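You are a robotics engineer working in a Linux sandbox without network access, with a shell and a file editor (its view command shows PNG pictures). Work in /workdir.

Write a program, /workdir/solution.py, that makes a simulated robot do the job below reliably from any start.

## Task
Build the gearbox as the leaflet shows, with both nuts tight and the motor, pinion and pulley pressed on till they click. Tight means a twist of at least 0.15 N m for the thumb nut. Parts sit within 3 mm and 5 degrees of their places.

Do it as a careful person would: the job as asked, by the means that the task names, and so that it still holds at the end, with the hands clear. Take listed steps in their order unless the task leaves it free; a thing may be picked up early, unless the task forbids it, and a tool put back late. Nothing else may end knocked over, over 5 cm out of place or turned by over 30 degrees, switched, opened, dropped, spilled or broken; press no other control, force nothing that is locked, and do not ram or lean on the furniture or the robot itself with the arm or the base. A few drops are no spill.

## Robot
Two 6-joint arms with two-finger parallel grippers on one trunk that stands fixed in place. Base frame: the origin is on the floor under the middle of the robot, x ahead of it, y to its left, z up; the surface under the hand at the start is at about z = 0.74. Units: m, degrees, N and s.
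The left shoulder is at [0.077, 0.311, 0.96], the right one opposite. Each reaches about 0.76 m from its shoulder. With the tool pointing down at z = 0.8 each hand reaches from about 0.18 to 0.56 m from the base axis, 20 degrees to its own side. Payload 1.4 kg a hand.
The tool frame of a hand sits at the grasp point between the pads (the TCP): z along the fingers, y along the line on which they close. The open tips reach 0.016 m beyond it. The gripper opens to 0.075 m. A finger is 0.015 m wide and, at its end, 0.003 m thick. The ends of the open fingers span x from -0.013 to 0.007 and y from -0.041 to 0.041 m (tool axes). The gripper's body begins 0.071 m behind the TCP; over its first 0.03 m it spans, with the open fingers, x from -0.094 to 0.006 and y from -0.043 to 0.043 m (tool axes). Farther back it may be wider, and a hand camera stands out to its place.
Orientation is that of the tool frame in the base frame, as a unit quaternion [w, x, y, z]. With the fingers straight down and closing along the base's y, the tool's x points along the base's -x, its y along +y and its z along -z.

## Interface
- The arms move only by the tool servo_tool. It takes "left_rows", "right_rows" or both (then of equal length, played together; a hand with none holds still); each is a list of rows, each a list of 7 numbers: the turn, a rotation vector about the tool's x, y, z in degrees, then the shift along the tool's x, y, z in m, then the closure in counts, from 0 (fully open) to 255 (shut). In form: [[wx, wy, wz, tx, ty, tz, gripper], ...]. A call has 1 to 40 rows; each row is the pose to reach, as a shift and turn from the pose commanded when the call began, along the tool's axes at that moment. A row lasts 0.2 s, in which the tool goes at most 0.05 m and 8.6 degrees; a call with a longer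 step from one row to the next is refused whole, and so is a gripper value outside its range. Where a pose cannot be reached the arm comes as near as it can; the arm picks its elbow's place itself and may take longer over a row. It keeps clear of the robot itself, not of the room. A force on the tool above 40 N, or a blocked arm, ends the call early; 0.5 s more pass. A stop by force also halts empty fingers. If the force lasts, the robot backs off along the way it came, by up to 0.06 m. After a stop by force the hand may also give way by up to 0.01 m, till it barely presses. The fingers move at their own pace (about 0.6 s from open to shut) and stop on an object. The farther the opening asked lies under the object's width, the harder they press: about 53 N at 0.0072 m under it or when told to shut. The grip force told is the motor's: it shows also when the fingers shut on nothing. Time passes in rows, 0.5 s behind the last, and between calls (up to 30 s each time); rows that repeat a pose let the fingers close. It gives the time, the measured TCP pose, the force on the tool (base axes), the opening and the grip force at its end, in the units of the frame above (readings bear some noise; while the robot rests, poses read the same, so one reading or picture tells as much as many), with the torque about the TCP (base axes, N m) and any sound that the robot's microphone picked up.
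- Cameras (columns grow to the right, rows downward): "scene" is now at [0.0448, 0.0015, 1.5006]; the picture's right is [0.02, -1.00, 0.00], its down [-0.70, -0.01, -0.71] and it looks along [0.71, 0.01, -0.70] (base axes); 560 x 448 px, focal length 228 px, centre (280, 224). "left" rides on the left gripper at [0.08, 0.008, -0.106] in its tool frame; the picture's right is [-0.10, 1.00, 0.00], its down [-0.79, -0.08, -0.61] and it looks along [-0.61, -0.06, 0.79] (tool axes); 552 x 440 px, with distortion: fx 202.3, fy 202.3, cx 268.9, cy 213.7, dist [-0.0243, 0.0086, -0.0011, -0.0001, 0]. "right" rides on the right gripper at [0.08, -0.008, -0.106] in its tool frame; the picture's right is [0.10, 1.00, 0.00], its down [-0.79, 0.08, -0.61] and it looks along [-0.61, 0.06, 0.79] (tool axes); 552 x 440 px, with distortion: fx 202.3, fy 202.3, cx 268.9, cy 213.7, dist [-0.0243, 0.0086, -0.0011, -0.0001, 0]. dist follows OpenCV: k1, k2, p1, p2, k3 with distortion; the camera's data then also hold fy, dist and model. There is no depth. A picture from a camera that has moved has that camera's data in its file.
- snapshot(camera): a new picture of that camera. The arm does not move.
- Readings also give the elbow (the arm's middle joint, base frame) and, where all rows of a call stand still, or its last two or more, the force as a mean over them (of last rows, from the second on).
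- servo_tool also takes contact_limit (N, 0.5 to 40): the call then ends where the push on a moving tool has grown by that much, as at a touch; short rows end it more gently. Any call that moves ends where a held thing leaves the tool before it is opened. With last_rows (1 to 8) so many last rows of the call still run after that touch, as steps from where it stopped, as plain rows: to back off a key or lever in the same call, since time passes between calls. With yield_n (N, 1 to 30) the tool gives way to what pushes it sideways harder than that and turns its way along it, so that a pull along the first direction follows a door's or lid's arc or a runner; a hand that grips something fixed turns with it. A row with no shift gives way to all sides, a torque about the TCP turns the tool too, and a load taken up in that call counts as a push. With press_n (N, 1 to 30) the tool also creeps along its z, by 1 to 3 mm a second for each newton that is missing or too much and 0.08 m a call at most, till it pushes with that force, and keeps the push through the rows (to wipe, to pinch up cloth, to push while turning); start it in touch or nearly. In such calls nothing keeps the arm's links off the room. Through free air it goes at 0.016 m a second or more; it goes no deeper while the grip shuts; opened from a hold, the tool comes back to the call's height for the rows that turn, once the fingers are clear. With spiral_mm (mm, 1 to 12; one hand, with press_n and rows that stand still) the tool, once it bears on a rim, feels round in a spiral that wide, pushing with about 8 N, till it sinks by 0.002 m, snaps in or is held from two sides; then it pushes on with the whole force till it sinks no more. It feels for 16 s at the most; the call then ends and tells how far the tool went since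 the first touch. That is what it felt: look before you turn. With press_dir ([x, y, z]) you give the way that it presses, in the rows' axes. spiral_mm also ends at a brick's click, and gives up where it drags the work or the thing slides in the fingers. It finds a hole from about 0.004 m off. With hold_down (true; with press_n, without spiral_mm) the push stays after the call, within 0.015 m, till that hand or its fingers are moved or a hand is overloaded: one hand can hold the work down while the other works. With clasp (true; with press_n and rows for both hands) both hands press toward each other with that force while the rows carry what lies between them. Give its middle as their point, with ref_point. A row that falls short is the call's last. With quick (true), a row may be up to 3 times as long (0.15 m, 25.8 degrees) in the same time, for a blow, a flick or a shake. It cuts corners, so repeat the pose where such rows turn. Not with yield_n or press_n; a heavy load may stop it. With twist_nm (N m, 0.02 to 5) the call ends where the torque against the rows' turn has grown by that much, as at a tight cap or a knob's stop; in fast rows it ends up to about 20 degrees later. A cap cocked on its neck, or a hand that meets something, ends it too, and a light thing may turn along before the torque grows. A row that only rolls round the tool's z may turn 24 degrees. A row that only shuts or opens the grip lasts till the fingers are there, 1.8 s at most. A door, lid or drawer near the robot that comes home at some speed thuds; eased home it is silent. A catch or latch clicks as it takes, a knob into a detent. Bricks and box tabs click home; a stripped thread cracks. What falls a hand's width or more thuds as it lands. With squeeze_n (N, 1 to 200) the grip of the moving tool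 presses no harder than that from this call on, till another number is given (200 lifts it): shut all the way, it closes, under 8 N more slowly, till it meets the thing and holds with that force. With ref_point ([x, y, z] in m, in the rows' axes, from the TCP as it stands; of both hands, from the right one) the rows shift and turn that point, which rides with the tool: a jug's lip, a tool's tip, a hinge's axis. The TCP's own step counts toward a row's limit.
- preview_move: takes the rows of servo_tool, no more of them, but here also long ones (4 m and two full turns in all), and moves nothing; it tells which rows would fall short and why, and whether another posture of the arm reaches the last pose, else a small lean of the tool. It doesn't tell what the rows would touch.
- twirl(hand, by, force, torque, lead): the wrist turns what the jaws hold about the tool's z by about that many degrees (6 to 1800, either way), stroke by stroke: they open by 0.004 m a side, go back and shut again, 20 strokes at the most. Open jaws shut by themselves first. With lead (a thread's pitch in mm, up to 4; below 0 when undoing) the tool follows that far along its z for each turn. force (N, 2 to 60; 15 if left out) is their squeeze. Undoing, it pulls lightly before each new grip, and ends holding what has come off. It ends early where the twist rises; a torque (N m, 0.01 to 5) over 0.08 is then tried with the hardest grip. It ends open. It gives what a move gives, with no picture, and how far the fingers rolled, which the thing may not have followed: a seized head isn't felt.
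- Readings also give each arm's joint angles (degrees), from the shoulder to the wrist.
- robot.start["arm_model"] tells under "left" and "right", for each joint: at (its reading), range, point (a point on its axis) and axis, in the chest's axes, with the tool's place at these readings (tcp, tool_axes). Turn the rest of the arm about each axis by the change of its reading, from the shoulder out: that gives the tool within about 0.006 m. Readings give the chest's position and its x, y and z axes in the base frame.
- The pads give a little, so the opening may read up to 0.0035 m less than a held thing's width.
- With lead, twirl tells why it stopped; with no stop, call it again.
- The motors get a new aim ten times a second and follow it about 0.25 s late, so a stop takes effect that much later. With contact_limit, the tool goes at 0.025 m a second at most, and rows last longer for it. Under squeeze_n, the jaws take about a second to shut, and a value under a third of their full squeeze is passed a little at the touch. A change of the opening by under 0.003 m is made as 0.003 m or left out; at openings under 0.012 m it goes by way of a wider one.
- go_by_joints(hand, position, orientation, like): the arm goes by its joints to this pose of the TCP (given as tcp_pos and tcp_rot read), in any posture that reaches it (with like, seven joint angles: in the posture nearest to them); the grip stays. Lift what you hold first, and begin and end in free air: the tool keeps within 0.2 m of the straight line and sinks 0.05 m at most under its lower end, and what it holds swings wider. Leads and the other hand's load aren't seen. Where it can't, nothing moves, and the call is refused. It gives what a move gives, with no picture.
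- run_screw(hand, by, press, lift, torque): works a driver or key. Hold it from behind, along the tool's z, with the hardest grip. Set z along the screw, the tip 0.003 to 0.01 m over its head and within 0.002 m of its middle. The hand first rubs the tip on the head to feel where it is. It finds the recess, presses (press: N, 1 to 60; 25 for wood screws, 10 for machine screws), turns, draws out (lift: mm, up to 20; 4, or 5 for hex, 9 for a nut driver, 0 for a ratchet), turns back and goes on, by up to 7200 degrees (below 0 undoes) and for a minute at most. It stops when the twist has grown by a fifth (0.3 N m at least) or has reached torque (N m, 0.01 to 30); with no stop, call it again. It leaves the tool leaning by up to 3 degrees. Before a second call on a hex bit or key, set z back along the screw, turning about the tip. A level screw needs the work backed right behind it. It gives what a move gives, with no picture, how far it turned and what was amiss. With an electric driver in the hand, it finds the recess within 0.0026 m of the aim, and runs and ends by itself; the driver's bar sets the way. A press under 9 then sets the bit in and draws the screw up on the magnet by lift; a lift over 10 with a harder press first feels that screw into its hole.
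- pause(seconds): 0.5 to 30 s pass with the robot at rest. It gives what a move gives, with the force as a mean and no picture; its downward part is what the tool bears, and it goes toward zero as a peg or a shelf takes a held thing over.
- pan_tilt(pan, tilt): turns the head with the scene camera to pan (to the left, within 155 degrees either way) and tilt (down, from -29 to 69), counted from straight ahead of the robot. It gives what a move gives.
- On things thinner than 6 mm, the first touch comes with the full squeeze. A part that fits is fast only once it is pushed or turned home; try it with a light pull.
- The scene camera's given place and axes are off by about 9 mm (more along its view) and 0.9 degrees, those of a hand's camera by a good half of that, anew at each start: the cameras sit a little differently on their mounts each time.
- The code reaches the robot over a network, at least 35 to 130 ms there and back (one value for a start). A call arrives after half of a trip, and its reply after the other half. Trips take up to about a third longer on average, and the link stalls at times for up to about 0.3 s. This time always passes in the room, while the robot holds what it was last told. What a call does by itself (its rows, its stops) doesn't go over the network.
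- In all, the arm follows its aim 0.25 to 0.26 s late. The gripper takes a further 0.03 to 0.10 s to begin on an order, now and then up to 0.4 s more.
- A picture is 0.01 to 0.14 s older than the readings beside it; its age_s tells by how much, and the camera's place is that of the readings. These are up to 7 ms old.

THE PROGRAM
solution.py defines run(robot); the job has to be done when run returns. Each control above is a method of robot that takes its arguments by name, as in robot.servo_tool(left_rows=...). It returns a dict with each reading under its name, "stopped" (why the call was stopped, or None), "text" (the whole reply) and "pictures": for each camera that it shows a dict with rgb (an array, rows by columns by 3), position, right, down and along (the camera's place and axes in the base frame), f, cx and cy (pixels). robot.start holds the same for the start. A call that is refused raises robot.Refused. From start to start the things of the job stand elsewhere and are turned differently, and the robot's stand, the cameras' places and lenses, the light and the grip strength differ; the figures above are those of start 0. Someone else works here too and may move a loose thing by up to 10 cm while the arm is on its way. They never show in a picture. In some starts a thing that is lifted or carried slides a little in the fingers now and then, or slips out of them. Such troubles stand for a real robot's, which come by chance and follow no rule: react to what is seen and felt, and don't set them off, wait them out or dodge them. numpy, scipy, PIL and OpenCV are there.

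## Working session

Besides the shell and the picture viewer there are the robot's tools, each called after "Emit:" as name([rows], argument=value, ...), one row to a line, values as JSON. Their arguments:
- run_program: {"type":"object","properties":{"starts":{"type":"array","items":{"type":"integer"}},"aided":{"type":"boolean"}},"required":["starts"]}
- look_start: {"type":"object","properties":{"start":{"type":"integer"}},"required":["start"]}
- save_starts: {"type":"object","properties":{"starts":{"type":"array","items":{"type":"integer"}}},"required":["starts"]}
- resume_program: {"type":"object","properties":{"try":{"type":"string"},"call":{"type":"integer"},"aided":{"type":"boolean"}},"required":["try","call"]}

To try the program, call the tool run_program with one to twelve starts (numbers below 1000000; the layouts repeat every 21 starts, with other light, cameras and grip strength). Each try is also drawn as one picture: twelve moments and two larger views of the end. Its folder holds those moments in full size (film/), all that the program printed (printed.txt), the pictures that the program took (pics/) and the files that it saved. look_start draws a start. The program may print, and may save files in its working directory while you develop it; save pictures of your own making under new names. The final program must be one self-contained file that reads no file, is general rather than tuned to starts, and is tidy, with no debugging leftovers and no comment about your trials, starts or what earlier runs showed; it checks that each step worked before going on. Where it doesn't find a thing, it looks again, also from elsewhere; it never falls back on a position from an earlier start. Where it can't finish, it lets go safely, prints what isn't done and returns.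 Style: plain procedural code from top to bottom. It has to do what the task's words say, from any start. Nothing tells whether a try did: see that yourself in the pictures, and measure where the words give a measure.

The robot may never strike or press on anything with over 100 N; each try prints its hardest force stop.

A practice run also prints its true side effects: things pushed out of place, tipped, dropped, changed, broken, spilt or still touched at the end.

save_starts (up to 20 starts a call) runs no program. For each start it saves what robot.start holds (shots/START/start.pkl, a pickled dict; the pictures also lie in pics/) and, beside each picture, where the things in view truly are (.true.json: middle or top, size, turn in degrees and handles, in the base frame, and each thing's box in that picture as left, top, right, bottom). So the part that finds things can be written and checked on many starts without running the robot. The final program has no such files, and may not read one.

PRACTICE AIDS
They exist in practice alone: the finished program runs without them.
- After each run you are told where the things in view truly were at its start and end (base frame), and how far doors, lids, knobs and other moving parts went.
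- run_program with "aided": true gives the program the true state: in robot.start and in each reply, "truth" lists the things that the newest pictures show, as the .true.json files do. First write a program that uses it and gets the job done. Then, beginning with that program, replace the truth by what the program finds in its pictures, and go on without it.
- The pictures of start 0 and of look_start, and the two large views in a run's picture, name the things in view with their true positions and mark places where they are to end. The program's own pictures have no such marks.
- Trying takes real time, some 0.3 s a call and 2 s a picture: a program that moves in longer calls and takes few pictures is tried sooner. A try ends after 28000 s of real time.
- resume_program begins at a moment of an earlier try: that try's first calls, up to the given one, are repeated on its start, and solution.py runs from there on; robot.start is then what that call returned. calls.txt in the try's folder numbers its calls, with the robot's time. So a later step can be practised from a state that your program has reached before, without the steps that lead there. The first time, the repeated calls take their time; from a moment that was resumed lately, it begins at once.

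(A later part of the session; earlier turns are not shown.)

```bash
cd /workdir && cat src/h_parts.py src/i_run.py
```

```text
# ---------------------------------------------------------------- handling parts

MOVED = spread((6, 6, 0), 0)
SLID = spread((4, 0.3, 4), (0.5, 10, 0.5))


def take_hold(hand, name):
    """Tells the filter that the part now rides between the pads."""
    arms[hand]["held gap"], place = arms[hand]["gap"], where(name)
    if name == "bridge" or tipped_over(name):
        attach(name, hand)
        doubt(name, spread((1, 2, 1), 2))
        return
    frames[name].update(parent=None, local=place @ yawed(heading_of(where(hand)) - heading_of(place)))
    attach(name, hand)
    local = frames[name]["local"]
    doubt(name, spread((0.4, 2, 0.4), (2, 1, 2)))
    axis = unit(local[:3, 2] * (1, 0, 1))
    square = pose(local[:3, 3] * (1, 0, 1), turn(np.cross(local[:3, 2], axis)) @ local[:3, :3])
    constrain(name, hand, square, spread((np.inf, 0.15, np.inf), (0.4, np.inf, 0.4)))


def tool_over(hand, name, height):
    """The tool's pose that holds a part upright over its seat, with its foot at a height."""
    goal = lifted(seat_of(name), height - PARTS[name]["seat"])
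    return goal @ yawed(0 if name == "bridge" else arms[hand]["put"]) @ inverse(frames[name]["local"])


def foot_height(name):
    """The height of the highest point of a part's underside."""
    corners = corners_of(name)
    return carried(where(name, "plate"), corners[corners[:, 2] == 0])[:, 2].max()


def on_its_pin(name):
    return np.hypot(*offset_of(name)[:2]) < 3.5 and foot_height(name) < PARTS[name]["entry"] - 2.5


def seated(name):
    return on_its_pin(name) and foot_height(name) < PARTS[name]["seat"] + 1.8


def go_and_watch(hand):
    """Sends a hand to its watching pose, if it is not there and the way is free."""
    goal = arms[hand]["watch"]
    arms[hand]["opening"] = 75
    note('   watch', None if goal is None else (goal[:3, 3], heading_of(goal)))
    if goal is not None and row_count(where(hand), goal, 25, 10) > 1 and route(hand, goal):
        travel(hand, goal, False)
        look(hand)


def let_go(hand):
    arm = arms[hand]
    for name in load_of(hand):
        attach(name, None)
        doubt(name, spread((0.5, 0.5, 2), 1))
    set_opening(hand, arm["gap"] + 10)
    move(hand, drawn_back(where(hand), min(arm["above"] + 3, 35)), step=10)


def fetch(name, plan):
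    """Takes hold of a part as planned, and returns the hand."""
    if plan is None:
        raise Failure(f"there is no way to take hold of the {name}")
    hand, grip, above, to_fit = plan["hand"], plan["grip"], plan["above"], "put" in plan
    note('=====', name, hand, 'tilt %.0f' % (180 - tipping_of(grip)), heading_of(grip), plan.get("put"), to_fit)
    arm = arms[hand]
    arm.update(plan)
    travel(hand, drawn_back(standing(name) @ grip, above))
    if to_fit:
        arms[OTHER[hand]]["watch"] = plan_watch(OTHER[hand], name)
        go_and_watch(OTHER[hand])
    for heights in ((above - 7, 0), ()):
        if confirm(name, MOVED, hand) < (1 if heights else 0):
            lose(name)
            raise Failure(f"the {name} is not where it was")
        if heights:
            move(hand, *(drawn_back(standing(name) @ grip, height) for height in heights), step=10)
    goal = standing(name) @ grip
    settle(hand, goal, drawn_back(goal, 6), 2, 1.4, 5)
    if where(hand)[2, 3] > goal[2, 3] + 1.2:
        lower(hand, where(hand)[2, 3] - goal[2, 3])
    note('pick', where(name)[:3, 3], 'off', where(hand)[:3, 3] - (standing(name) @ grip)[:3, 3])
    set_opening(hand, 0, squeeze_n=200)
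    note('gap', arm["gap"], job["reply"][hand + "_finger_force"])
    PARTS[name].update(tried=True, fast=PARTS[name]["fast"] and seated(name))
    too_wide = arm["gap"] - PARTS[name]["width"] + 1.5
    if to_fit and name == "motor" and too_wide > 1.5:
        let_go(hand)
        if too_wide > 4:
            put_in_mind(name, standing(name) @ yawed(90))
        else:
            inspect(name)
        raise Failure("the motor was not caught by its flats")
    if arm["gap"] < 4 or (to_fit and abs(too_wide) > 3.5):
        lose(name)
        raise Failure(f"the fingers missed the {name}")
    take_hold(hand, name)
    return hand


def put_down(hand, name):
    """Sets a held part down on a free spot, turned as far upright as the wrist allows."""
    goal = plan_put_down(hand, name)
    regain_aim(hand)
    move(hand, lifted(where(hand), 22), step=10)
    note('put down', goal[:3, 3], heading_of(goal), 'tilt %.0f' % (180 - tipping_of(goal)), tipping_of(goal @ frames[name]["local"]))
    travel(hand, lifted(goal, 16))
    look(hand)
    settle(hand, lifted(goal, 3), lifted(goal, 9), 3, 1.5, 3)
    lower(hand, where(hand)[2, 3] - goal[2, 3] + 0.5)
    arms[hand]["above"] = 35
    let_go(hand)
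    inspect(name)


def check_hold(hand, name):
    """Sees with both cameras where the part sits in the fingers."""
    doubt(name, SLID / 10)
    confirm(name, SLID, hand, OTHER[hand])
    note_held(hand, name, [agreement([v], name) for v in job["views"][-2:]])


def bear_down(hand, name, height, newtons):
    """The aim that presses a part down when its foot is at a height."""
    angles = angles_for(hand, tool_over(hand, name, height))[0]
    return angles + arms[hand]["drag"].mean(0) + strain(hand, angles, seat_of(name)[:3, 3], newtons)


def wiggle(hand, name, radius, degrees):
    """Presses a part lightly on what it rests on and moves it round in small circles."""
    arm, tool, foot = arms[hand], where(hand), where(name)[:3, 3]
    middle = bear_down(hand, name, foot[2] - 1, 3.5)
    aims = []
    for angle in np.arange(12) * np.pi / 3:
        shifted = pose(foot + radius * np.array([np.cos(angle), np.sin(angle), 0]))
        moved = shifted @ yawed(degrees * np.sin(1.5 * angle)) @ pose(-foot) @ tool
        aims.append(middle + angles_for(hand, moved)[0] - arm["angles"])
    play(hand, aims + [middle])
    note_status('wiggle', hand, name)


def enter(hand, name):
    """Carries a part to its pin and threads it on."""
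    entry = PARTS[name]["entry"]
    move(hand, lifted(where(hand), 22), step=10)
    if name == "bridge":
        confirm(name, SLID, hand)
    for _ in range(3):
        travel(hand, tool_over(hand, name, entry + 7))
        go_and_watch(OTHER[hand])
        check_hold(hand, name)
        settle(hand, tool_over(hand, name, entry + 4), tool_over(hand, name, entry + 10), 0.9, 2, 3)
        lower(hand, where(name)[2, 3] - entry + 4)
        note_status('down', hand, name)
        for radius in (1.5, 2, 2.7):
            if on_its_pin(name):
                return
            if radius > 1.5:
                check_hold(hand, name)
            wiggle(hand, name, radius, radius / 2 * (name in ("motor", "bridge")))
        if on_its_pin(name):
            return
    raise Failure(f"the {name} does not go on")


def press(hand, name):
    """Presses a part harder and harder till it clicks. The arm keeps up the last forces only briefly."""
    height = PARTS[name]["seat"]
    for newtons in (9, 14, 19, 24, 31, 38):
        aims = [bear_down(hand, name, height, force) for force in (min(newtons, 22), newtons, newtons)]
        play(hand, aims if newtons > 25 else aims[1:], quick=newtons > 25)
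        note_status('press %d' % newtons, hand, name)
        if PARTS[name]["fast"]:
            return
        if np.linalg.norm(offset_of(name)) > 6 + newtons / 3:
            play(hand, [bear_down(hand, name, PARTS[name]["entry"] + 10, 0)])
            raise Failure(f"the {name} gives way sideways")


def seat(hand, name):
    """Slides a part down its pin, and presses it home if it has to click."""
    part = PARTS[name]
    heights = np.linspace(where(name)[2, 3], part["seat"], int(abs(offset_of(name)[2]) / 4) + 2)[1:]
    path = [angles_for(hand, tool_over(hand, name, height))[0] for height in heights]
    play(hand, led(hand, path, 2) + [bear_down(hand, name, part["seat"], 3)])
    note_status('seat', hand, name)
    for degrees in (4, 8, 0):
        if name in PRESSED and not part["fast"] and offset_of(name)[2] < 4:
            press(hand, name)
        play(hand, [bear_down(hand, name, part["seat"], 0.8)] * 2)
        check_hold(hand, name)
        if (part["fast"] if name in PRESSED else seated(name)) or not degrees:
            return
        wiggle(hand, name, 1, degrees if name.endswith("gear") else 0.5)


def swing(hand, name, tool, heading, newtons=0, **options):
    """Turns a tool pose about a nut's axis to a heading, pressing down along the axis.

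    Returns whether the fingers slipped round the nut."""
    axis, path = seat_of(name)[:3, 3], [arms[hand]["angles"]]
    degrees = heading - heading_of(tool)
    for angle in np.linspace(0, degrees, int(abs(degrees) / 7.5) + 2)[1:]:
        path.append(angles_for(hand, pose(axis) @ yawed(angle) @ pose(-axis) @ tool, path[-1])[0])
    forces = newtons * np.minimum(np.arange(len(path) - 1)[::-1] / 3, 1)
    aims = [aim + strain(hand, angles, axis, force)
            for aim, angles, force in zip(led(hand, path[1:]), path[1:], forces)]
    if not play(hand, aims, **options) and not slipped():
        raise Failure(f"the {hand} arm was stopped at the {name}")
    return slipped()


def tighten(hand, name, degrees):
    """Turns a nut on in small steps under a hard grip. Returns whether the wrist felt it go tight.

    The joints' friction shows in the twist, so it has to be well above what the nut needs."""
    set_opening(hand, 0, squeeze_n=200)
    arm, tool, axis = arms[hand], where(hand), seat_of(name)[:3, 3]
    lead, angles, twists = arm["aim"] - arm["angles"], arm["angles"], [0] * 10
    for angle in range(4, degrees + 1, 4):
        before, angles = angles, angles_for(hand, pose(axis) @ yawed(-angle) @ pose(-axis) @ tool, angles)[0]
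        lead = np.clip(lead + 6 * (angles - before), *arm["drag"])
        if not play(hand, [angles + lead]) and not slipped():
            raise Failure(f"the {hand} arm was stopped at the {name}")
        note_status('tighten %d head %.1f' % (angle, heading_of(where(hand))), hand, name)
        twists.append(job["reply"][hand + "_moment"][2])
        if np.mean(twists[-3:]) > 0.45 or np.mean(twists[-10:]) > 0.32:
            return True
    return False


def catch_thread(hand, name, start, end):
    """Turns a nut back under a light push, so that it drops into the thread, and then on."""
    swing(hand, name, where(hand), start, 2.5, squeeze_n=14)
    swing(hand, name, where(hand), end, 3.5)
    confirm(name, SLID / 4, hand)
    note_status('first turn %d %d' % (start, end), hand, name)
    if not on_its_pin(name):
        raise Failure(f"the {name} has not caught the thread")


def screw_on(hand, name):
    """Runs a nut down stroke by stroke under a light grip, which slips once it is down."""
    part, tilt, stuck = PARTS[name], arms[hand]["tilt"], False
    park(OTHER[hand])
    start, end = sweep_of(hand, name, tilt)
    if offset_of(name)[2] > 3:
        catch_thread(hand, name, start, end)
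    height = where(name, "plate")[2, 3]
    set_frame(name, "plate", pose((0, part["y"], height)), spread((0.3, 0.3, 1), 0.5))
    for stroke in range(30):
        set_opening(hand, 42)
        if confirm(name, spread((0.5, 0.5, 2), 0), hand) < 0 and not stroke:
            lose(name)
            raise Failure(f"the {name} has come off")
        note('     open', stroke, offset_of(name), truth(name))
        swing(hand, name, standing(name) @ grip_pose(name, heading_of(where(hand)), tilt), start)
        if stuck or offset_of(name)[2] < 0.3 or stroke * (start - end) > 8 * 360:
            part["fast"], stuck = tighten(hand, name, start - end), False
            if part["fast"]:
                return
        else:
            set_opening(hand, 0, squeeze_n=14)
            stuck = swing(hand, name, where(hand), end, 3.5 if stroke < 3 else 0)
            note_status('turned', hand, name)
        sunk = np.clip(offset_of(name)[2], 0, PITCH * (start - end) / 360)
        frames[name]["local"] = lifted(frames[name]["local"], -sunk)
        doubt(name, spread((0, 0, 0.3), 0))
    raise Failure(f"the {name} does not get tight")


# ---------------------------------------------------------------- the job

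def set_up(robot):
    """Starts the filter, finds the board and the parts, and notes the pegs that they stand on."""
    job.update(robot=robot)
    frames["board"] = dict(parent=None, local=pose(), solids=board())
    for name in ("base", "earlier camera", *PARTS):
        set_frame(name, None, pose(), spread(0, 0))
    set_frame("plate", None, pose((-5, 2.5, 0)), spread((1, 1, 0), (0, 0, 0.4)), plate())
    for part in PARTS.values():
        part.update(tried=False, fast=False)
    for hand in HANDS:
        set_up_hand(hand, robot.start)
        arms[hand].update(opening=75, drag=np.array([-DRAG, DRAG]), aligned=False)
    for hand in HANDS:
        jump(hand, tool_at((330, SIDE[hand] * 400, 1000), 0, 25))
    find_board()
    for hand in HANDS:
        move(hand, on_side(hand, *LOOKOUTS[0]))


def note_pegs():
    """The parts are served on pegs, which stay behind."""
    for name in PARTS:
        if known(name) and name not in ("bridge", "motor"):
            x, y, z = where(name)[:3, 3]
            frames["board"]["solids"].append(prism(circle(2.5, 8) + (x, y), z, min(z + 9, 14), "wood", ""))


def free_hands():
    """Leaves a held part on its pin, or else on a free spot."""
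    for hand in HANDS:
        for name in load_of(hand):
            if not on_its_pin(name):
                put_down(hand, name)
        if arms[hand]["opening"] == 0:
            let_go(hand)


def done(name):
    return known(name) and seated(name) and (PARTS[name]["fast"] or name not in PRESSED + NUTS)


def fit_part(name):
    """One go at a part, from whatever state it is in."""
    free_hands()
    if not known(name):
        survey()
    if not known(name):
        raise Failure(f"the {name} is not to be seen")
    if done(name):
        return
    plan = None if tipped_over(name) else plan_grip(name)
    if plan is None:
        put_down(fetch(name, plan_rescue(name)), name)
        return
    hand = fetch(name, plan)
    if not on_its_pin(name):
        enter(hand, name)
    if name in NUTS:
        screw_on(hand, name)
    else:
        seat(hand, name)
    let_go(hand)
    seen = confirm(name, spread(2, 3), hand, OTHER[hand])
    note('LEFT', name, seen, offset_of(name), lean_of(name), 'fast', PARTS[name]["fast"], truth(name))
    if seen < 0 and not PARTS[name]["fast"]:
        inspect(name)


def build(name):
    """Fits a part, starting over where a step fails. Returns whether it is done."""
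    for _ in range(12):
        try:
            fit_part(name)
            if done(name):
                return True
        except (Failure, ValueError) as failure:
            print(f"At the {name}: {failure}.")
            note('FAILURE', failure, '' if isinstance(failure, Failure) else _tb.format_exc())
    return False


def sink_till_touch(hand):
    lowest = min(carried(place, shape["corners"])[:, 2].min() for _, place, shape in solids_at(hand, where(hand)))
    play(hand, led(hand, joint_path(hand, [lifted(where(hand), -lowest)], 10)), contact_limit=6)


def finish():
    """Lets go of what is held, if need be right below the hand, and takes the hands away."""
    try:
        free_hands()
    except Failure as failure:
        print(f"At the end: {failure}.")
    for hand in HANDS:
        try:
            if arms[hand]["opening"] == 0:
                sink_till_touch(hand)
                let_go(hand)
            park(hand)
        except Failure as failure:
            print(f"At the end: {failure}.")


def run(robot):
    try:
        set_up(robot)
    except Failure as failure:
        print(f"Nothing is built: {failure}.")
        return
    left_to_do = list(PARTS)
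    try:
        survey(undisturbed=True)
        note_pegs()
        inspect("motor")
    except Failure as failure:
        print(f"At the survey: {failure}.")
    while left_to_do and build(left_to_do[0]):
        left_to_do.pop(0)
    finish()
    print("Not done: " + ", ".join(left_to_do) + "." if left_to_do else "The gearbox is built.")
```

```bash
cd /workdir && grep -n "first nut" runs/014_start14/dev.txt | head -40; awk '/===== first nut/{f=1} f{print; n++} n>60{exit}' runs/014_start14/dev.txt | cut -c1-260
```

```text
10:[15 23 70]    seek first nut [('0.61', 0, [-36.0, -170.0, 7.0])]
219:[279 471 1737] ===== first nut left tilt 48 -39.99999999999999 -20 True
234:[303 529 2041]       unseen left [('red gear', 0.22, 23.0), ('blue gear', 0.07, 18.0), ('yellow gear', 0.09, 16.0), ('first nut', 0.19, 46.0)]
235:[303 529 2042]    refit ('left',) first nut 0.19 46 [ 0.88 41.  ] [-1.88  0.03 -0.68]
237:[303 529 2042] FAILURE the first nut has not caught the thread 
247:[308 539 2193]       unseen left [('motor', 0.29, 36.0), ('pinion', 0.03, 33.0), ('long spacer', 0.2, 30.0), ('short spacer', 0.05, 20.0), ('red gear', 0.24, 94.0), ('blue gear', 0.22, 65.0), ('yellow gear', 0.19, 68.0), ('first sleeve', 0.0, 41.0), ('second sleeve', 0.0, 31.0), ('bridge', 0.35, 113.0), ('first nut', 0.0, 34.0)]
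271:[320 563 2563]       unseen left [('motor', 0.31, 35.0), ('pinion', 0.03, 33.0), ('long spacer', 0.0, 30.0), ('short spacer', 0.23, 22.0), ('red gear', 0.22, 93.0), ('blue gear', 0.16, 65.0), ('yellow gear', 0.3, 70.0), ('first sleeve', 0.13, 43.0), ('second sleeve', 0.21, 34.0), ('first nut', 0.0, 42.0)]
295:[332 584 2815]       unseen left [('motor', 0.3, 36.0), ('pinion', 0.0, 33.0), ('long spacer', 0.0, 28.0), ('short spacer', 0.13, 21.0), ('red gear', 0.2, 94.0), ('blue gear', 0.2, 65.0), ('yellow gear', 0.21, 69.0), ('first sleeve', 0.04, 41.0), ('second sleeve', 0.1, 32.0), ('first nut', 0.06, 38.0)]
319:[344 604 3123]       unseen left [('motor', 0.16, 36.0), ('pinion', 0.12, 33.0), ('long spacer', 0.23, 30.0), ('short spacer', 0.1, 22.0), ('red gear', 0.25, 95.0), ('blue gear', 0.16, 66.0), ('yellow gear', 0.28, 77.0), ('first sleeve', 0.04, 43.0), ('second sleeve', 0.08, 32.0), ('first nut', 0.0, 44.0)]
342:[355 619 3355]       unseen left [('motor', 0.26, 36.0), ('pinion', 0.0, 34.0), ('long spacer', 0.03, 31.0), ('short spacer', 0.14, 23.0), ('red gear', 0.24, 94.0), ('blue gear', 0.08, 69.0), ('yellow gear', 0.29, 79.0), ('first sleeve', 0.07, 45.0), ('second sleeve', 0.11, 35.0), ('first nut', 0.13, 44.0)]
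367:[368 644 3738]       unseen left [('motor', 0.03, 36.0), ('long spacer', 0.04, 30.0), ('short spacer', 0.0, 25.0), ('red gear', 0.23, 91.0), ('blue gear', 0.21, 67.0), ('yellow gear', 0.17, 78.0), ('first sleeve', 0.15, 49.0), ('second sleeve', 0.0, 32.0), ('first nut', 0.0, 42.0)]
382:[378 657 3964]       unseen left [('motor', 0.33, 35.0), ('pinion', 0.03, 34.0), ('long spacer', 0.0, 30.0), ('short spacer', 0.0, 25.0), ('red gear', 0.22, 91.0), ('blue gear', 0.15, 67.0), ('yellow gear', 0.2, 76.0), ('first sleeve', 0.1, 48.0), ('second sleeve', 0.0, 32.0), ('first nut', 0.15, 41.0)]
407:[391 682 4328]       unseen left [('motor', 0.33, 35.0), ('long spacer', 0.0, 33.0), ('short spacer', 0.04, 25.0), ('red gear', 0.18, 90.0), ('blue gear', 0.2, 75.0), ('yellow gear', 0.09, 74.0), ('first sleeve', 0.0, 45.0), ('bridge', 0.18, 40.0), ('first nut', 0.14, 41.0), ('pulley', 0.22, 50.0)]
432:[404 705 4599]       unseen left [('pinion', 0.0, 26.0), ('long spacer', 0.0, 36.0), ('short spacer', 0.14, 27.0), ('red gear', 0.12, 16.0), ('blue gear', 0.28, 73.0), ('yellow gear', 0.2, 95.0), ('first sleeve', 0.0, 59.0), ('first nut', 0.12, 39.0)]
457:[417 730 4888]       unseen left [('motor', 0.22, 15.0), ('long spacer', 0.09, 32.0), ('short spacer', 0.04, 24.0), ('red gear', 0.1, 84.0), ('blue gear', 0.02, 69.0), ('yellow gear', 0.22, 69.0), ('white gear', 0.32, 57.0), ('first sleeve', 0.28, 18.0), ('second sleeve', 0.0, 33.0), ('bridge', 0.14, 46.0), ('first nut', 0.0, 25.0)]
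469:[427 747 5004]       unseen left [('motor', 0.0, 28.0), ('pinion', 0.0, 12.0), ('long spacer', 0.0, 12.0), ('short spacer', 0.0, 13.0), ('red gear', 0.04, 69.0), ('blue gear', 0.02, 37.0), ('yellow gear', 0.0, 40.0), ('white gear', 0.06, 44.0), ('first sleeve', 0.0, 37.0), ('second sleeve', 0.0, 21.0), ('bridge', 0.08, 124.0), ('first nut', 0.0, 62.0), ('second nut', 0.18, 27.0)]
478:[431 758 5021]       unseen left [('motor', 0.05, 35.0), ('pinion', 0.0, 31.0), ('long spacer', 0.0, 21.0), ('white gear', 0.0, 50.0), ('first sleeve', 0.0, 65.0), ('bridge', 0.32, 101.0), ('first nut', 0.02, 105.0)]
497:[438 775 5050]       unseen left [('pinion', 0.05, 21.0), ('long spacer', 0.0, 27.0), ('short spacer', 0.0, 15.0), ('red gear', 0.0, 36.0), ('yellow gear', 0.17, 53.0), ('white gear', 0.3, 55.0), ('first sleeve', 0.03, 30.0), ('second sleeve', 0.0, 30.0), ('bridge', 0.11, 77.0), ('first nut', 0.1, 59.0), ('pulley', 0.34, 52.0)]
506:[442 779 5060]       unseen left [('motor', 0.0, 30.0), ('pinion', 0.0, 17.0), ('long spacer', 0.0, 16.0), ('short spacer', 0.0, 13.0), ('red gear', 0.03, 61.0), ('blue gear', 0.0, 52.0), ('yellow gear', 0.0, 49.0), ('white gear', 0.0, 46.0), ('first sleeve', 0.0, 41.0), ('bridge', 0.11, 106.0), ('first nut', 0.01, 58.0)]
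507:[442 779 5061]    seek first nut [('0.63', 0, [-106.0, 59.0, 7.0]), ('0.58', 90, [-111.0, 64.0, 12.0]), ('0.58', 90, [-107.0, 61.0, 12.0]), ('0.62', 180, [-110.0, 56.0, 7.0]), ('-0.41', 0, [-10.0, 101.0, 71.0])]
508:[442 779 5062]    try first nut 0.63 0.07 tip 0 yaw -0 [-107.76   57.18    7.  ] err [ 17.24 -38.82 -59.  ] tilt 0 yaw -108.0
509:[442 779 5063]    try first nut 0.62 0.09 tip 180 yaw 176 [-108.55   56.72    6.99] err [ 16.45 -39.28 -59.01] tilt 0 yaw -108.0
510:[442 779 5064]    try first nut 0.58 0.24 tip 90 yaw -138 [-106.01   63.     11.74] err [ 18.99 -33.   -54.26] tilt 0 yaw -108.0
511:[442 779 5065]    try first nut 0.58 0.16 tip 90 yaw -130 [-111.79   65.01   11.76] err [ 13.21 -30.99 -54.24] tilt 0 yaw -108.0
512:[442 779 5065] inspect first nut 3 True [-106.01   63.     11.74] tip 90 yaw -138 err [ 18.99 -33.   -54.26] tilt 0 yaw -108.0
514:[442 779 5065] ===== first nut left tilt 42 -57.635097586160114 None False
523:[446 791 5089]       unseen left [('motor', 0.0, 34.0), ('pinion', 0.14, 34.0), ('long spacer', 0.0, 22.0), ('short spacer', 0.0, 18.0), ('red gear', 0.12, 30.0), ('blue gear', 0.0, 12.0), ('yellow gear', 0.04, 30.0), ('white gear', 0.23, 64.0), ('first sleeve', 0.0, 45.0), ('second sleeve', 0.04, 26.0), ('bridge', 0.28, 80.0), ('first nut', 0.11, 59.0), ('pulley', 0.02, 52.0)]
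524:[446 791 5090]    refit ('left',) first nut 0.11 59 [ 0.27 61.  ] [-3.08  1.71  0.  ]
525:[446 791 5090] FAILURE the first nut is not where it was 
546:[458 818 5137]    seek first nut [('0.58', 0, [-122.0, 87.0, 7.0]), ('0.61', 90, [-123.0, 68.0, 12.0]), ('0.59', 90, [-123.0, 66.0, 12.0]), ('0.58', 180, [-119.0, 85.0, 7.0]), ('-0.61', 0, [-7.0, 101.0, 64.0])]
565:[465 836 5174]       unseen left [('motor', 0.29, 22.0), ('pinion', 0.0, 21.0), ('long spacer', 0.0, 28.0), ('short spacer', 0.0, 24.0), ('red gear', 0.03, 77.0), ('blue gear', 0.34, 63.0), ('yellow gear', 0.17, 72.0), ('white gear', 0.29, 81.0), ('bridge', 0.22, 76.0), ('first nut', 0.26, 108.0), ('second nut', 0.19, 37.0), ('pulley', 0.34, 35.0)]
584:[472 851 5211]       unseen left [('motor', 0.21, 46.0), ('pinion', 0.21, 42.0), ('long spacer', 0.0, 22.0), ('white gear', 0.34, 58.0), ('first sleeve', 0.15, 49.0), ('bridge', 0.12, 57.0), ('first nut', 0.26, 109.0)]
603:[479 867 5240]       unseen left [('motor', 0.12, 37.0), ('pinion', 0.03, 33.0), ('long spacer', 0.0, 34.0), ('short spacer', 0.0, 20.0), ('red gear', 0.09, 100.0), ('blue gear', 0.07, 68.0), ('yellow gear', 0.11, 69.0), ('white gear', 0.11, 84.0), ('first sleeve', 0.0, 46.0), ('second sleeve', 0.0, 35.0), ('bridge', 0.34, 141.0), ('first nut', 0.18, 107.0), ('pulley', 0.26, 23.0)]
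612:[483 872 5277]       unseen left [('motor', 0.0, 33.0), ('pinion', 0.0, 24.0), ('long spacer', 0.0, 27.0), ('short spacer', 0.0, 15.0), ('red gear', 0.02, 90.0), ('blue gear', 0.04, 58.0), ('yellow gear', 0.02, 62.0), ('white gear', 0.06, 50.0), ('first sleeve', 0.0, 41.0), ('second sleeve', 0.0, 30.0), ('bridge', 0.29, 134.0), ('first nut', 0.33, 84.0)]
631:[490 886 5376]       unseen left [('pinion', 0.0, 14.0), ('short spacer', 0.05, 19.0), ('red gear', 0.12, 123.0), ('blue gear', 0.22, 77.0), ('yellow gear', 0.14, 52.0), ('first sleeve', 0.0, 39.0), ('second sleeve', 0.12, 15.0), ('bridge', 0.21, 95.0), ('first nut', 0.01, 83.0)]
632:[490 886 5377]    seek first nut [('0.68', 0, [-125.0, 63.0, 7.0]), ('0.64', 90, [-124.0, 67.0, 12.0]), ('0.64', 90, [-128.0, 67.0, 12.0]), ('0.67', 180, [-124.0, 62.0, 7.0]), ('-0.63', 0, [-7.0, 101.0, 65.0])]
633:[490 886 5377]    try first nut 0.68 0.18 tip 0 yaw -0 [-121.27   65.88    7.  ] err [  5.73 -30.12 -59.  ] tilt 0 yaw -108.0
634:[490 886 5378]    try first nut 0.67 0.18 tip 180 yaw -179 [-118.42   64.56    7.05] err [  8.58 -31.44 -58.95] tilt 0 yaw -108.0
635:[490 886 5379]    try first nut 0.64 0.18 tip 90 yaw -1 [-121.38   68.62   11.73] err [  5.62 -27.38 -54.27] tilt 0 yaw -108.0
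636:[490 886 5379]    try first nut 0.64 0.16 tip 90 yaw 58 [-125.1    69.43   11.87] err [  1.9  -26.57 -54.13] tilt 0 yaw -108.0
[279 471 1737] ===== first nut left tilt 48 -39.99999999999999 -20 True
[281 486 1764]    watch (array([ -4.06, -47.94, 105.56]), np.float64(5.0))
[284 489 1772]    settle [1.15 0.04 0.24] [-0.11 -0.08  0.2 ]
[284 489 1772] pick [ -35.27 -169.98   -0.  ] off [-1.12 -0.05 -0.22]
[285 490 1779] gap 21.8 55.3
[287 497 1809]    watch (array([ -4.06, -47.94, 105.56]), np.float64(5.0))
[291 502 1834]    held [[0.95, 45.0], [0.97, 32.0]] [-0.96 -2.95 17.25] tilt [ 1.21 -0.15] yaw -20.3 in hand [ 8.07  0.01 21.05] 49.0 err [-0.3  -0.52  0.25] tilt 0 yaw -69.0
[291 502 1834]    settle [ 0.96  2.95 -2.25] [-0.15 -1.21  0.3 ]
[292 505 1841]    settle [ 0.64  0.82 -0.41] [-0.03 -0.01 -0.02]
[293 507 1845]    settle [-1.11  0.44 -0.15] [-0.01  0.1  -0.28]
[295 510 1858]    down [ 0.41  0.65 10.65] F [-1.4, -0.4, 4.2] M [0.04, 0.07, 0.05] lead [ 0.16  1.1   0.65 -1.17  0.36  0.1 ] gap 21.8 55.3
[296 513 1888]    wiggle [-1.92 -0.18  9.12] F [-0.7, 0.6, 2.0] M [-0.02, -0.04, -0.01] lead [-0.01  1.26  0.68  2.91  0.29  0.2 ] gap 21.8 54.9
[298 513 1895]    held [[0.78, 46.0], [0.97, 33.0]] [-0.89  0.98  9.76] tilt [-0.02  0.04] yaw -20.2 in hand [ 8.03 -0.01 21.14] 48.8 err [-0.38 -0.56  0.76] tilt 1 yaw -69.0
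[299 517 1929]    wiggle [-0.65  0.93  6.28] F [-0.3, 0.6, 0.5] M [0.09, -0.04, 0.01] lead [0.07 0.98 0.36 3.82 0.1  0.27] gap 21.8 54.7
[303 529 2041]       fit left 0.02 0.78 3.8 []
[303 529 2041]       unseen left [('red gear', 0.22, 23.0), ('blue gear', 0.07, 18.0), ('yellow gear', 0.09, 16.0), ('first nut', 0.19, 46.0)]
[303 529 2042]    refit ('left',) first nut 0.19 46 [ 0.88 41.  ] [-1.88  0.03 -0.68]
[303 529 2042]    first turn 50 -90 [0.19 3.51 6.03] F [-8.0, -0.1, -0.9] M [0.05, 0.02, 0.04] lead [-0.12  0.14  0.06 -1.2  -0.59 -0.29] gap 22.4 12.8
[303 529 2042] FAILURE the first nut has not caught the thread 
[304 532 2069] put down [-111.26   79.86   18.59] 2.832296581563107e-15 tilt 48 2.222515455573506
[306 538 2161]       fit left 0.02 0.45 3.0 []
[306 538 2161]    look failed left 0.02
[308 539 2190]       fit left 0.02 0.46 3.0 []
[308 539 2191]       fit left 0.5 0.45 1.2 []
[308 539 2191]       fit left 0.5 0.46 1.1 []
[308 539 2192]       fit left 0.5 0.46 1.1 []
[308 539 2192]       fit left 0.5 0.21 3.6 []
[308 539 2193]       fit left 0.5 0.46 1.1 []
[308 539 2193]       unseen left [('motor', 0.29, 36.0), ('pinion', 0.03, 33.0), ('long spacer', 0.2, 30.0), ('short spacer', 0.05, 20.0), ('red gear', 0.24, 94.0), ('blue gear', 0.22, 65.0), ('yellow gear', 0.19, 68.0), ('first sleeve', 0.0, 41.0), ('second s
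[308 539 2193]    settle [-18.77  -9.71 -48.84] [-0.94  6.02 -3.42]
[309 544 2261]    settle [-20.52 -11.58 -47.87] [-1.92  7.93 -4.89]
[310 544 2276] STOP stopped in row 3 (left hand): the force on the tool passed its limit at 50 N (the readings are from after the stop); the commanded pose is now the measured one []
[310 545 2276] FAILURE the left arm was stopped (stopped in row 3 (left hand): the force on the tool passed its limit at 50 N (the readings are from after the stop); the commanded pose is now the measured one) 
[313 550 2343] put down [-111.73   79.46   18.16] -1.5026936470538784e-15 tilt 50 2.7887767156884187
[315 552 2374]       fit left 0.02 0.39 2.9 []
[315 552 2374]    look failed left 0.02
[317 554 2406]       fit left 0.02 0.40 2.8 []
[317 554 2407]       fit left 0.5 0.39 1.0 []
[317 554 2407]       fit left 0.5 0.40 1.1 []
[317 554 2408]       fit left 0.5 0.39 1.1 []
[317 554 2408]       fit left 0.5 0.14 2.9 []
[317 554 2409]       fit left 0.5 0.40 1.1 []
[317 554 2409]    look failed left 0.5
[319 558 2489]       fit left 1 0.39 0.8 []
[319 558 2490]       fit left 1 0.39 0.8 []
[319 558 2490]       fit left 1 0.19 2.6 []
[319 558 2491]       fit left 1 0.27 2.0 []
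[319 558 2491]       fit left 1 0.25 2.4 []
[319 558 2491]       fit left 1 0.18 1.9 []
[319 558 2492]       fit left 1 0.28 0.9 []
[319 558 2492]       fit left 1 0.40 0.8 []
[319 558 2492]    look failed left 1
[320 563 2563]       unseen left [('motor', 0.31, 35.0), ('pinion', 0.03, 33.0), ('long spacer', 0.0, 30.0), ('short spacer', 0.23, 22.0), ('red gear', 0.22, 93.0), ('blue gear', 0.16, 65.0), ('yellow gear', 0.3, 70.0), ('first sleeve', 0.13, 43.0), ('second s
[320 563 2563]    settle [-19.74  -7.92 -47.93] [-0.46  6.53 -3.88]
[321 565 2581]    settle [-21.99 -10.09 -47.06] [-1.12  8.9  -5.44]
[322 565 2599] STOP stopped in row 4 (left hand): the force on the tool passed its limit at 42 N (the readings are from after the stop); the commanded pose is now the measured one []
[322 566 2599] FAILURE the left arm was stopped (stopped in row 4 (left hand): the force on the tool passed its limit at 42 N (the readings are from after the stop); the commanded pose is now the measured one) 
[325 571 2654] put down [-111.45   79.19   18.62] -1.1423454701347007e-16 tilt 49 4.225743077793698
[327 573 2676]       fit left 0.02 0.41 2.9 []
[327 573 2676]    look failed left 0.02
[329 574 2694]       fit left 0.02 0.40 3.0 []
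```

```bash
cd /workdir && awk '/===== pulley/{f=1} f{print; n++} n>70{exit}' runs/014_start27/dev.txt | cut -c1-300; cat dev/x7.py | head -80
```

```text
[592 1104 5499] ===== pulley right tilt 31 29.999999999999996 50 True
[593 1111 5507]    watch (array([-93.15,  69.41,  76.39]), np.float64(35.0))
[598 1119 5521]    refit ('right',) pulley 0.62 104 [  0.62 104.  ] [0.16 0.02 0.  ]
[598 1119 5521]    settle [0.54 1.36 0.21] [ 0.06 -0.11  0.07]
[598 1119 5521] pick [   9.96 -245.22   -0.  ] off [-0.5  -1.34 -0.2 ]
[599 1121 5528] gap 35.0 59.7
[601 1127 5544]    watch (array([-93.15,  69.41,  76.39]), np.float64(35.0))
[603 1127 5548]    held [[0.92, 88.0], [0.92, 44.0]] [-1.5  -3.72 11.39] tilt [0.17 0.43] yaw 49.6 in hand [ 5.54  0.07 18.17] 30.9 err [-0.09  0.77  0.39] tilt 1 yaw -71.0
[603 1127 5548]    settle [1.5  3.72 0.61] [ 0.43 -0.17  0.35]
[604 1130 5553]    settle [1.2  0.89 5.01] [ 0.31 -0.31  0.04]
[605 1131 5559]    settle [ 0.54 -0.21 -0.58] [-0.24 -0.13 -0.23]
[606 1133 5564]    down [0.1  0.55 6.27] F [2.4, 0.5, 3.6] M [0.01, 0.09, 0.04] lead [ 0.19  0.95  0.2  -0.39  0.16  0.07] gap 35.0 60.0
[607 1136 5586]    wiggle [-0.07 -1.16  1.09] F [-0.9, 0.5, 1.7] M [0.02, -0.06, -0.01] lead [ 0.1   1.08  0.25  2.24  0.29 -0.04] gap 35.0 59.9
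[608 1137 5593]    seat [ 0.2  -0.48  1.17] F [6.8, 3.4, 3.4] M [-0.1, 0.11, -0.01] lead [ 0.    1.21  0.74  1.2   0.1  -0.05] gap 35.0 60.2
[609 1138 5599]    press 9 [-1.02 -0.84 -1.11] F [-5.1, -2.4, 8.8] M [0.06, -0.03, 0.01] lead [0.   3.31 2.14 3.97 0.7  0.01] gap 35.0 59.9
[610 1138 5605] STOP None ['right hand out of reach, approached as far as the arm can: row 1 (row 1: the arm would meet the other arm; short by 0.031 m and 5.0 degrees)']
[610 1139 5605]    press 14 [-0.81 -0.74 -1.11] F [-1.1, -0.6, 9.8] M [0.0, -0.02, 0.01] lead [0. 0. 0. 0. 0. 0.] gap 35.0 60.1
[611 1139 5610] STOP None ['right hand out of reach, approached as far as the arm can: row 1 (row 1: the arm would meet the other arm; short by 0.038 m and 6.0 degrees)']
[611 1140 5610]    press 19 [-0.81 -0.83 -1.11] F [0.4, -0.2, 8.6] M [-0.02, 0.0, 0.0] lead [0. 0. 0. 0. 0. 0.] gap 35.0 60.2
[612 1140 5616] STOP None ['right hand out of reach, approached as far as the arm can: row 1 (row 1: the arm would meet the other arm; short by 0.047 m and 7.0 degrees)']
[612 1140 5616]    press 24 [-0.81 -0.83 -1.11] F [0.2, 0.7, 8.9] M [0.0, 0.0, -0.02] lead [0. 0. 0. 0. 0. 0.] gap 35.0 60.0
[613 1140 5622] STOP None ['right hand out of reach, approached as far as the arm can: row 1 (row 1: the arm would meet the other arm; short by 0.128 m and 20.0 degrees)']
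[613 1141 5622]    press 31 [-0.81 -0.83 -1.11] F [-0.7, 0.8, 8.6] M [0.0, 0.02, -0.01] lead [0. 0. 0. 0. 0. 0.] gap 35.0 59.6
[614 1141 5628] STOP None ['right hand out of reach, approached as far as the arm can: row 1 (row 1: the arm would meet the other arm; short by 0.128 m and 20.0 degrees)']
[614 1142 5628]    press 38 [-0.81 -0.83 -1.11] F [-0.4, -0.7, 9.5] M [0.01, 0.05, 0.0] lead [0. 0. 0. 0. 0. 0.] gap 35.0 60.2
[617 1143 5643]    held [[0.81, 88.0], [0.81, 43.0]] [ 0.24 -0.04  1.22] tilt [-0.02  0.08] yaw 50.0 in hand [ 5.4   0.08 18.32] 30.7 err [-0.37  0.41  0.22] tilt 0 yaw -70.0
[618 1143 5652] STOP None ['right hand out of reach, approached as far as the arm can: row 1 (row 1: the arm would meet the other arm; short by 0.011 m and 2.0 degrees)']
[618 1145 5652]    wiggle [ 0.73 -0.82  0.92] F [1.4, 1.3, 11.0] M [-0.03, 0.04, 0.03] lead [0. 0. 0. 0. 0. 0.] gap 35.0 59.7
[619 1145 5657] STOP None ['right hand out of reach, approached as far as the arm can: row 1 (row 1: the arm would meet the other arm; short by 0.029 m and 5.0 degrees)']
[619 1146 5657]    press 9 [ 0.72 -0.92  0.82] F [0.4, 0.4, 11.5] M [-0.02, 0.07, -0.01] lead [0. 0. 0. 0. 0. 0.] gap 35.0 59.9
[620 1146 5663] STOP None ['right hand out of reach, approached as far as the arm can: row 1 (row 1: the arm would meet the other arm; short by 0.048 m and 8.0 degrees)']
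[620 1147 5663]    press 14 [ 0.72 -0.92  0.82] F [1.4, -0.3, 10.7] M [-0.02, 0.11, -0.01] lead [0. 0. 0. 0. 0. 0.] gap 35.0 60.4
[621 1147 5668] STOP None ['right hand out of reach, approached as far as the arm can: row 1 (row 1: the arm would meet the other arm; short by 0.039 m and 6.0 degrees)']
[621 1148 5668]    press 19 [ 0.72 -0.92  0.82] F [-0.7, 1.1, 11.2] M [-0.01, 0.09, 0.04] lead [0. 0. 0. 0. 0. 0.] gap 35.0 60.0
[622 1148 5674] STOP None ['right hand out of reach, approached as far as the arm can: row 1 (row 1: the arm would meet the other arm; short by 0.047 m and 7.0 degrees)']
[622 1148 5674]    press 24 [ 0.72 -0.92  0.82] F [-0.5, 0.4, 10.5] M [-0.03, 0.02, 0.0] lead [0. 0. 0. 0. 0. 0.] gap 35.0 59.8
[623 1148 5679] STOP None ['right hand out of reach, approached as far as the arm can: row 1 (row 1: the arm would meet the other arm; short by 0.127 m and 20.0 degrees)']
[623 1149 5679]    press 31 [ 0.72 -0.92  0.82] F [0.3, -1.2, 11.2] M [-0.05, 0.08, 0.01] lead [0. 0. 0. 0. 0. 0.] gap 35.0 60.2
[624 1149 5686] STOP None ['right hand out of reach, approached as far as the arm can: row 1 (row 1: the arm would meet the other arm; short by 0.127 m and 20.0 degrees)']
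[624 1150 5686]    press 38 [ 0.72 -0.92  0.82] F [0.4, 0.5, 11.6] M [-0.04, 0.03, -0.01] lead [0. 0. 0. 0. 0. 0.] gap 35.0 59.9
[625 1150 5692] STOP None ['right hand out of reach, approached as far as the arm can: row 1 (row 1: the arm would meet the other arm; short by 0.005 m and 1.0 degrees)']
[627 1151 5699]    held [[0.81, 88.0], [0.74, 43.0]] [ 0.39 -0.1   1.18] tilt [-0.08 -0.02] yaw 50.0 in hand [ 5.35  0.08 18.32] 30.7 err [-0.22  0.34  0.18] tilt 0 yaw -70.0
[628 1151 5708] STOP None ['right hand out of reach, approached as far as the arm can: row 1 (row 1: the arm would meet the other arm; short by 0.025 m and 4.0 degrees)']
[628 1152 5708]    wiggle [ 0.39 -0.1   1.18] F [0.5, 0.5, 11.3] M [-0.06, 0.03, -0.01] lead [0. 0. 0. 0. 0. 0.] gap 35.0 60.0
[629 1152 5715] STOP None ['right hand out of reach, approached as far as the arm can: row 1 (row 1: the arm would meet the other arm; short by 0.03 m and 5.0 degrees)']
[629 1153 5715]    press 9 [ 0.39 -0.1   1.18] F [1.2, 0.3, 10.9] M [-0.04, -0.01, 0.0] lead [0. 0. 0. 0. 0. 0.] gap 35.0 59.7
[630 1153 5721] STOP None ['right hand out of reach, approached as far as the arm can: row 1 (row 1: the arm would meet the other arm; short by 0.046 m and 8.0 degrees)']
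[630 1154 5721]    press 14 [0.4  0.   1.17] F [0.3, -0.6, 10.4] M [-0.05, -0.03, -0.02] lead [0. 0. 0. 0. 0. 0.] gap 35.0 60.3
[631 1154 5729] STOP None ['right hand out of reach, approached as far as the arm can: row 1 (row 1: the arm would meet the other arm; short by 0.04 m and 6.0 degrees)']
[631 1155 5729]    press 19 [0.4  0.   1.17] F [0.3, 0.3, 10.5] M [-0.03, 0.06, -0.04] lead [0. 0. 0. 0. 0. 0.] gap 35.0 59.5
[632 1155 5735] STOP None ['right hand out of reach, approached as far as the arm can: row 1 (row 1: the arm would meet the other arm; short by 0.046 m and 7.0 degrees)']
[632 1156 5735]    press 24 [0.4  0.   1.17] F [0.2, -0.1, 10.7] M [-0.07, 0.04, -0.01] lead [0. 0. 0. 0. 0. 0.] gap 35.0 60.3
[633 1156 5741] STOP None ['right hand out of reach, approached as far as the arm can: row 1 (row 1: the arm would meet the other arm; short by 0.129 m and 20.0 degrees)']
[633 1157 5741]    press 31 [0.4  0.   1.17] F [-0.1, 0.2, 10.9] M [-0.07, 0.01, -0.03] lead [0. 0. 0. 0. 0. 0.] gap 35.0 60.2
[634 1157 5748] STOP None ['right hand out of reach, approached as far as the arm can: row 1 (row 1: the arm would meet the other arm; short by 0.127 m and 20.0 degrees)']
[634 1158 5748]    press 38 [0.4  0.   1.17] F [0.2, 0.3, 11.2] M [-0.01, 0.06, 0.01] lead [0. 0. 0. 0. 0. 0.] gap 35.0 59.9
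[637 1158 5762]    held [[0.81, 88.0], [0.7, 43.0]] [ 0.43 -0.06  1.12] tilt [-0.19 -0.18] yaw 50.1 in hand [ 5.36  0.08 18.3 ] 30.7 err [-0.2   0.36  0.12] tilt 0 yaw -70.0
[640 1163 5799]       unseen right [('red gear', 0.32, 106.0), ('blue gear', 0.35, 49.0), ('yellow gear', 0.24, 15.0), ('bridge', 0.0, 38.0), ('second nut', 0.09, 72.0), ('pulley', 0.3, 95.0)]
[641 1163 5804]       fit left 0.02 0.47 0.8 []
[641 1163 5804]    look failed left 0.02
[643 1164 5826]       fit left 0.02 0.48 1.0 []
[643 1164 5826]       fit left 0.5 0.28 4.3 []
[643 1164 5827]       fit left 0.5 0.30 3.8 []
[643 1164 5827]       fit left 0.5 0.20 4.3 []
[643 1164 5827]       fit left 0.5 0.27 3.6 []
[643 1164 5828]       fit left 0.5 0.20 4.3 []
[643 1164 5828]       unseen left [('red gear', 0.35, 83.0), ('second sleeve', 0.04, 20.0), ('first nut', 0.21, 45.0), ('second nut', 0.0, 12.0)]
[643 1164 5829]    refit ('right', 'left') pulley 0.31 100 [ 0.6 97. ] [-1.7   0.76 -0.55]
[643 1164 5829] LEFT pulley 1 [-1.54  1.03  3.44] [-1.37 -2.29] fast False err [ 2.71  2.23 -0.57] tilt 4 yaw -69.0
[643 1164 5831]    plan value 19.6
[643 1164 5831] ===== pulley right tilt 36 29.999999999999996 60 True
_run=run
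def run(robot):
    k=which_start(robot);robot=_Spy(robot);note('start',k)
    try: _run(robot)
    except Exception: note(_tb.format_exc());raise
    note(_W)
```

```bash
cd /workdir && awk '/LEFT pulley/{f=1} f{print; n++} n>34{exit}' runs/014_start27/dev.txt | cut -c1-250; grep -c "other arm" runs/0*/dev.txt | grep -v ':0'; ls runs/014_start27 runs/014_start27/film
```

```text
[643 1164 5829] LEFT pulley 1 [-1.54  1.03  3.44] [-1.37 -2.29] fast False err [ 2.71  2.23 -0.57] tilt 4 yaw -69.0
[643 1164 5831]    plan value 19.6
[643 1164 5831] ===== pulley right tilt 36 29.999999999999996 60 True
[646 1176 5939]    watch (array([-132.54,   76.34,   76.38]), np.float64(35.0))
[647 1176 5940] STOP None ['left hand out of reach, approached as far as the arm can: row 1 (row 1: the arm would meet the other arm; short by 0.005 m and 0.0 degrees)']
[647 1177 5940] FAILURE the left arm was stopped (None) 
[647 1177 5942]    plan value 19.6
[647 1177 5942] ===== pulley right tilt 36 29.999999999999996 60 True
[648 1177 5946] STOP None ['right hand out of reach, approached as far as the arm can: row 5 (row 5: the arm would meet the other arm; short by 0.007 m and 1.0 degrees)']
[648 1180 5946] FAILURE the right arm was stopped (None) 
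[648 1180 5947]    plan value 19.6
[648 1180 5947] ===== pulley right tilt 36 29.999999999999996 60 True
[649 1180 5952] STOP None ['right hand out of reach, approached as far as the arm can: row 4 (row 4: the arm would meet the other arm; short by 0.005 m and 0.0 degrees)']
[650 1185 5955]    watch (array([-132.54,   76.34,   76.38]), np.float64(35.0))
[651 1185 5958] STOP None ['left hand out of reach, approached as far as the arm can: row 2 (row 2: the arm would meet the other arm; short by 0.006 m and 1.0 degrees)']
[652 1187 5959] STOP None ['left hand out of reach, approached as far as the arm can: row 1 (row 1: the arm would meet the other arm; short by 0.01 m and 1.0 degrees)']
[652 1188 5959] FAILURE the left arm was stopped (None) 
[652 1188 5961]    plan value 19.6
[652 1188 5961] ===== pulley right tilt 36 29.999999999999996 60 True
[653 1188 5965] STOP None ['right hand out of reach, approached as far as the arm can: row 3 (row 3: the arm would meet the other arm; short by 0.006 m and 0.0 degrees)']
[654 1191 5967] STOP None ['right hand out of reach, approached as far as the arm can: row 5 (row 5: the arm would meet the other arm; short by 0.004 m and 0.0 degrees)']
[654 1192 5967] FAILURE the right arm was stopped (None) 
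[654 1192 5969]    plan value 19.6
[654 1192 5969] ===== pulley right tilt 36 29.999999999999996 60 True
[655 1192 5974] STOP None ['right hand out of reach, approached as far as the arm can: row 4 (row 4: the arm would meet the other arm; short by 0.003 m and 0.0 degrees)']
[656 1198 5977]    watch (array([-132.54,   76.34,   76.38]), np.float64(35.0))
[657 1198 5978] STOP None ['left hand out of reach, approached as far as the arm can: row 1 (row 1: the arm would meet the other arm; short by 0.006 m and 0.0 degrees)']
[658 1199 5979] STOP None ['left hand out of reach, approached as far as the arm can: row 1 (row 1: the arm would meet the other arm; short by 0.009 m and 1.0 degrees)']
[658 1200 5979] FAILURE the left arm was stopped (None) 
[658 1200 5981]    plan value 19.6
[658 1200 5981] ===== pulley right tilt 36 29.999999999999996 60 True
[660 1203 5989] STOP None ['right hand out of reach, approached as far as the arm can: row 5 (row 5: the arm would meet the other arm; short by 0.009 m and 0.0 degrees)']
[660 1205 5989] FAILURE the right arm was stopped (None) 
[660 1205 5990]    plan value 19.6
[660 1205 5990] ===== pulley right tilt 36 29.999999999999996 60 True
runs/014_start27/dev.txt:45
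runs/014_start27:
calls.txt
dev.txt
film
film.png
log.pkl
pics
printed.txt
solution.py

runs/014_start27/film:
00_0s.png
01_55s.png
02_101s.png
03_151s.png
04_214s.png
05_307s.png
06_423s.png
07_589s.png
08_805s.png
09_946s.png
10_1111s.png
11_1239s.png
```

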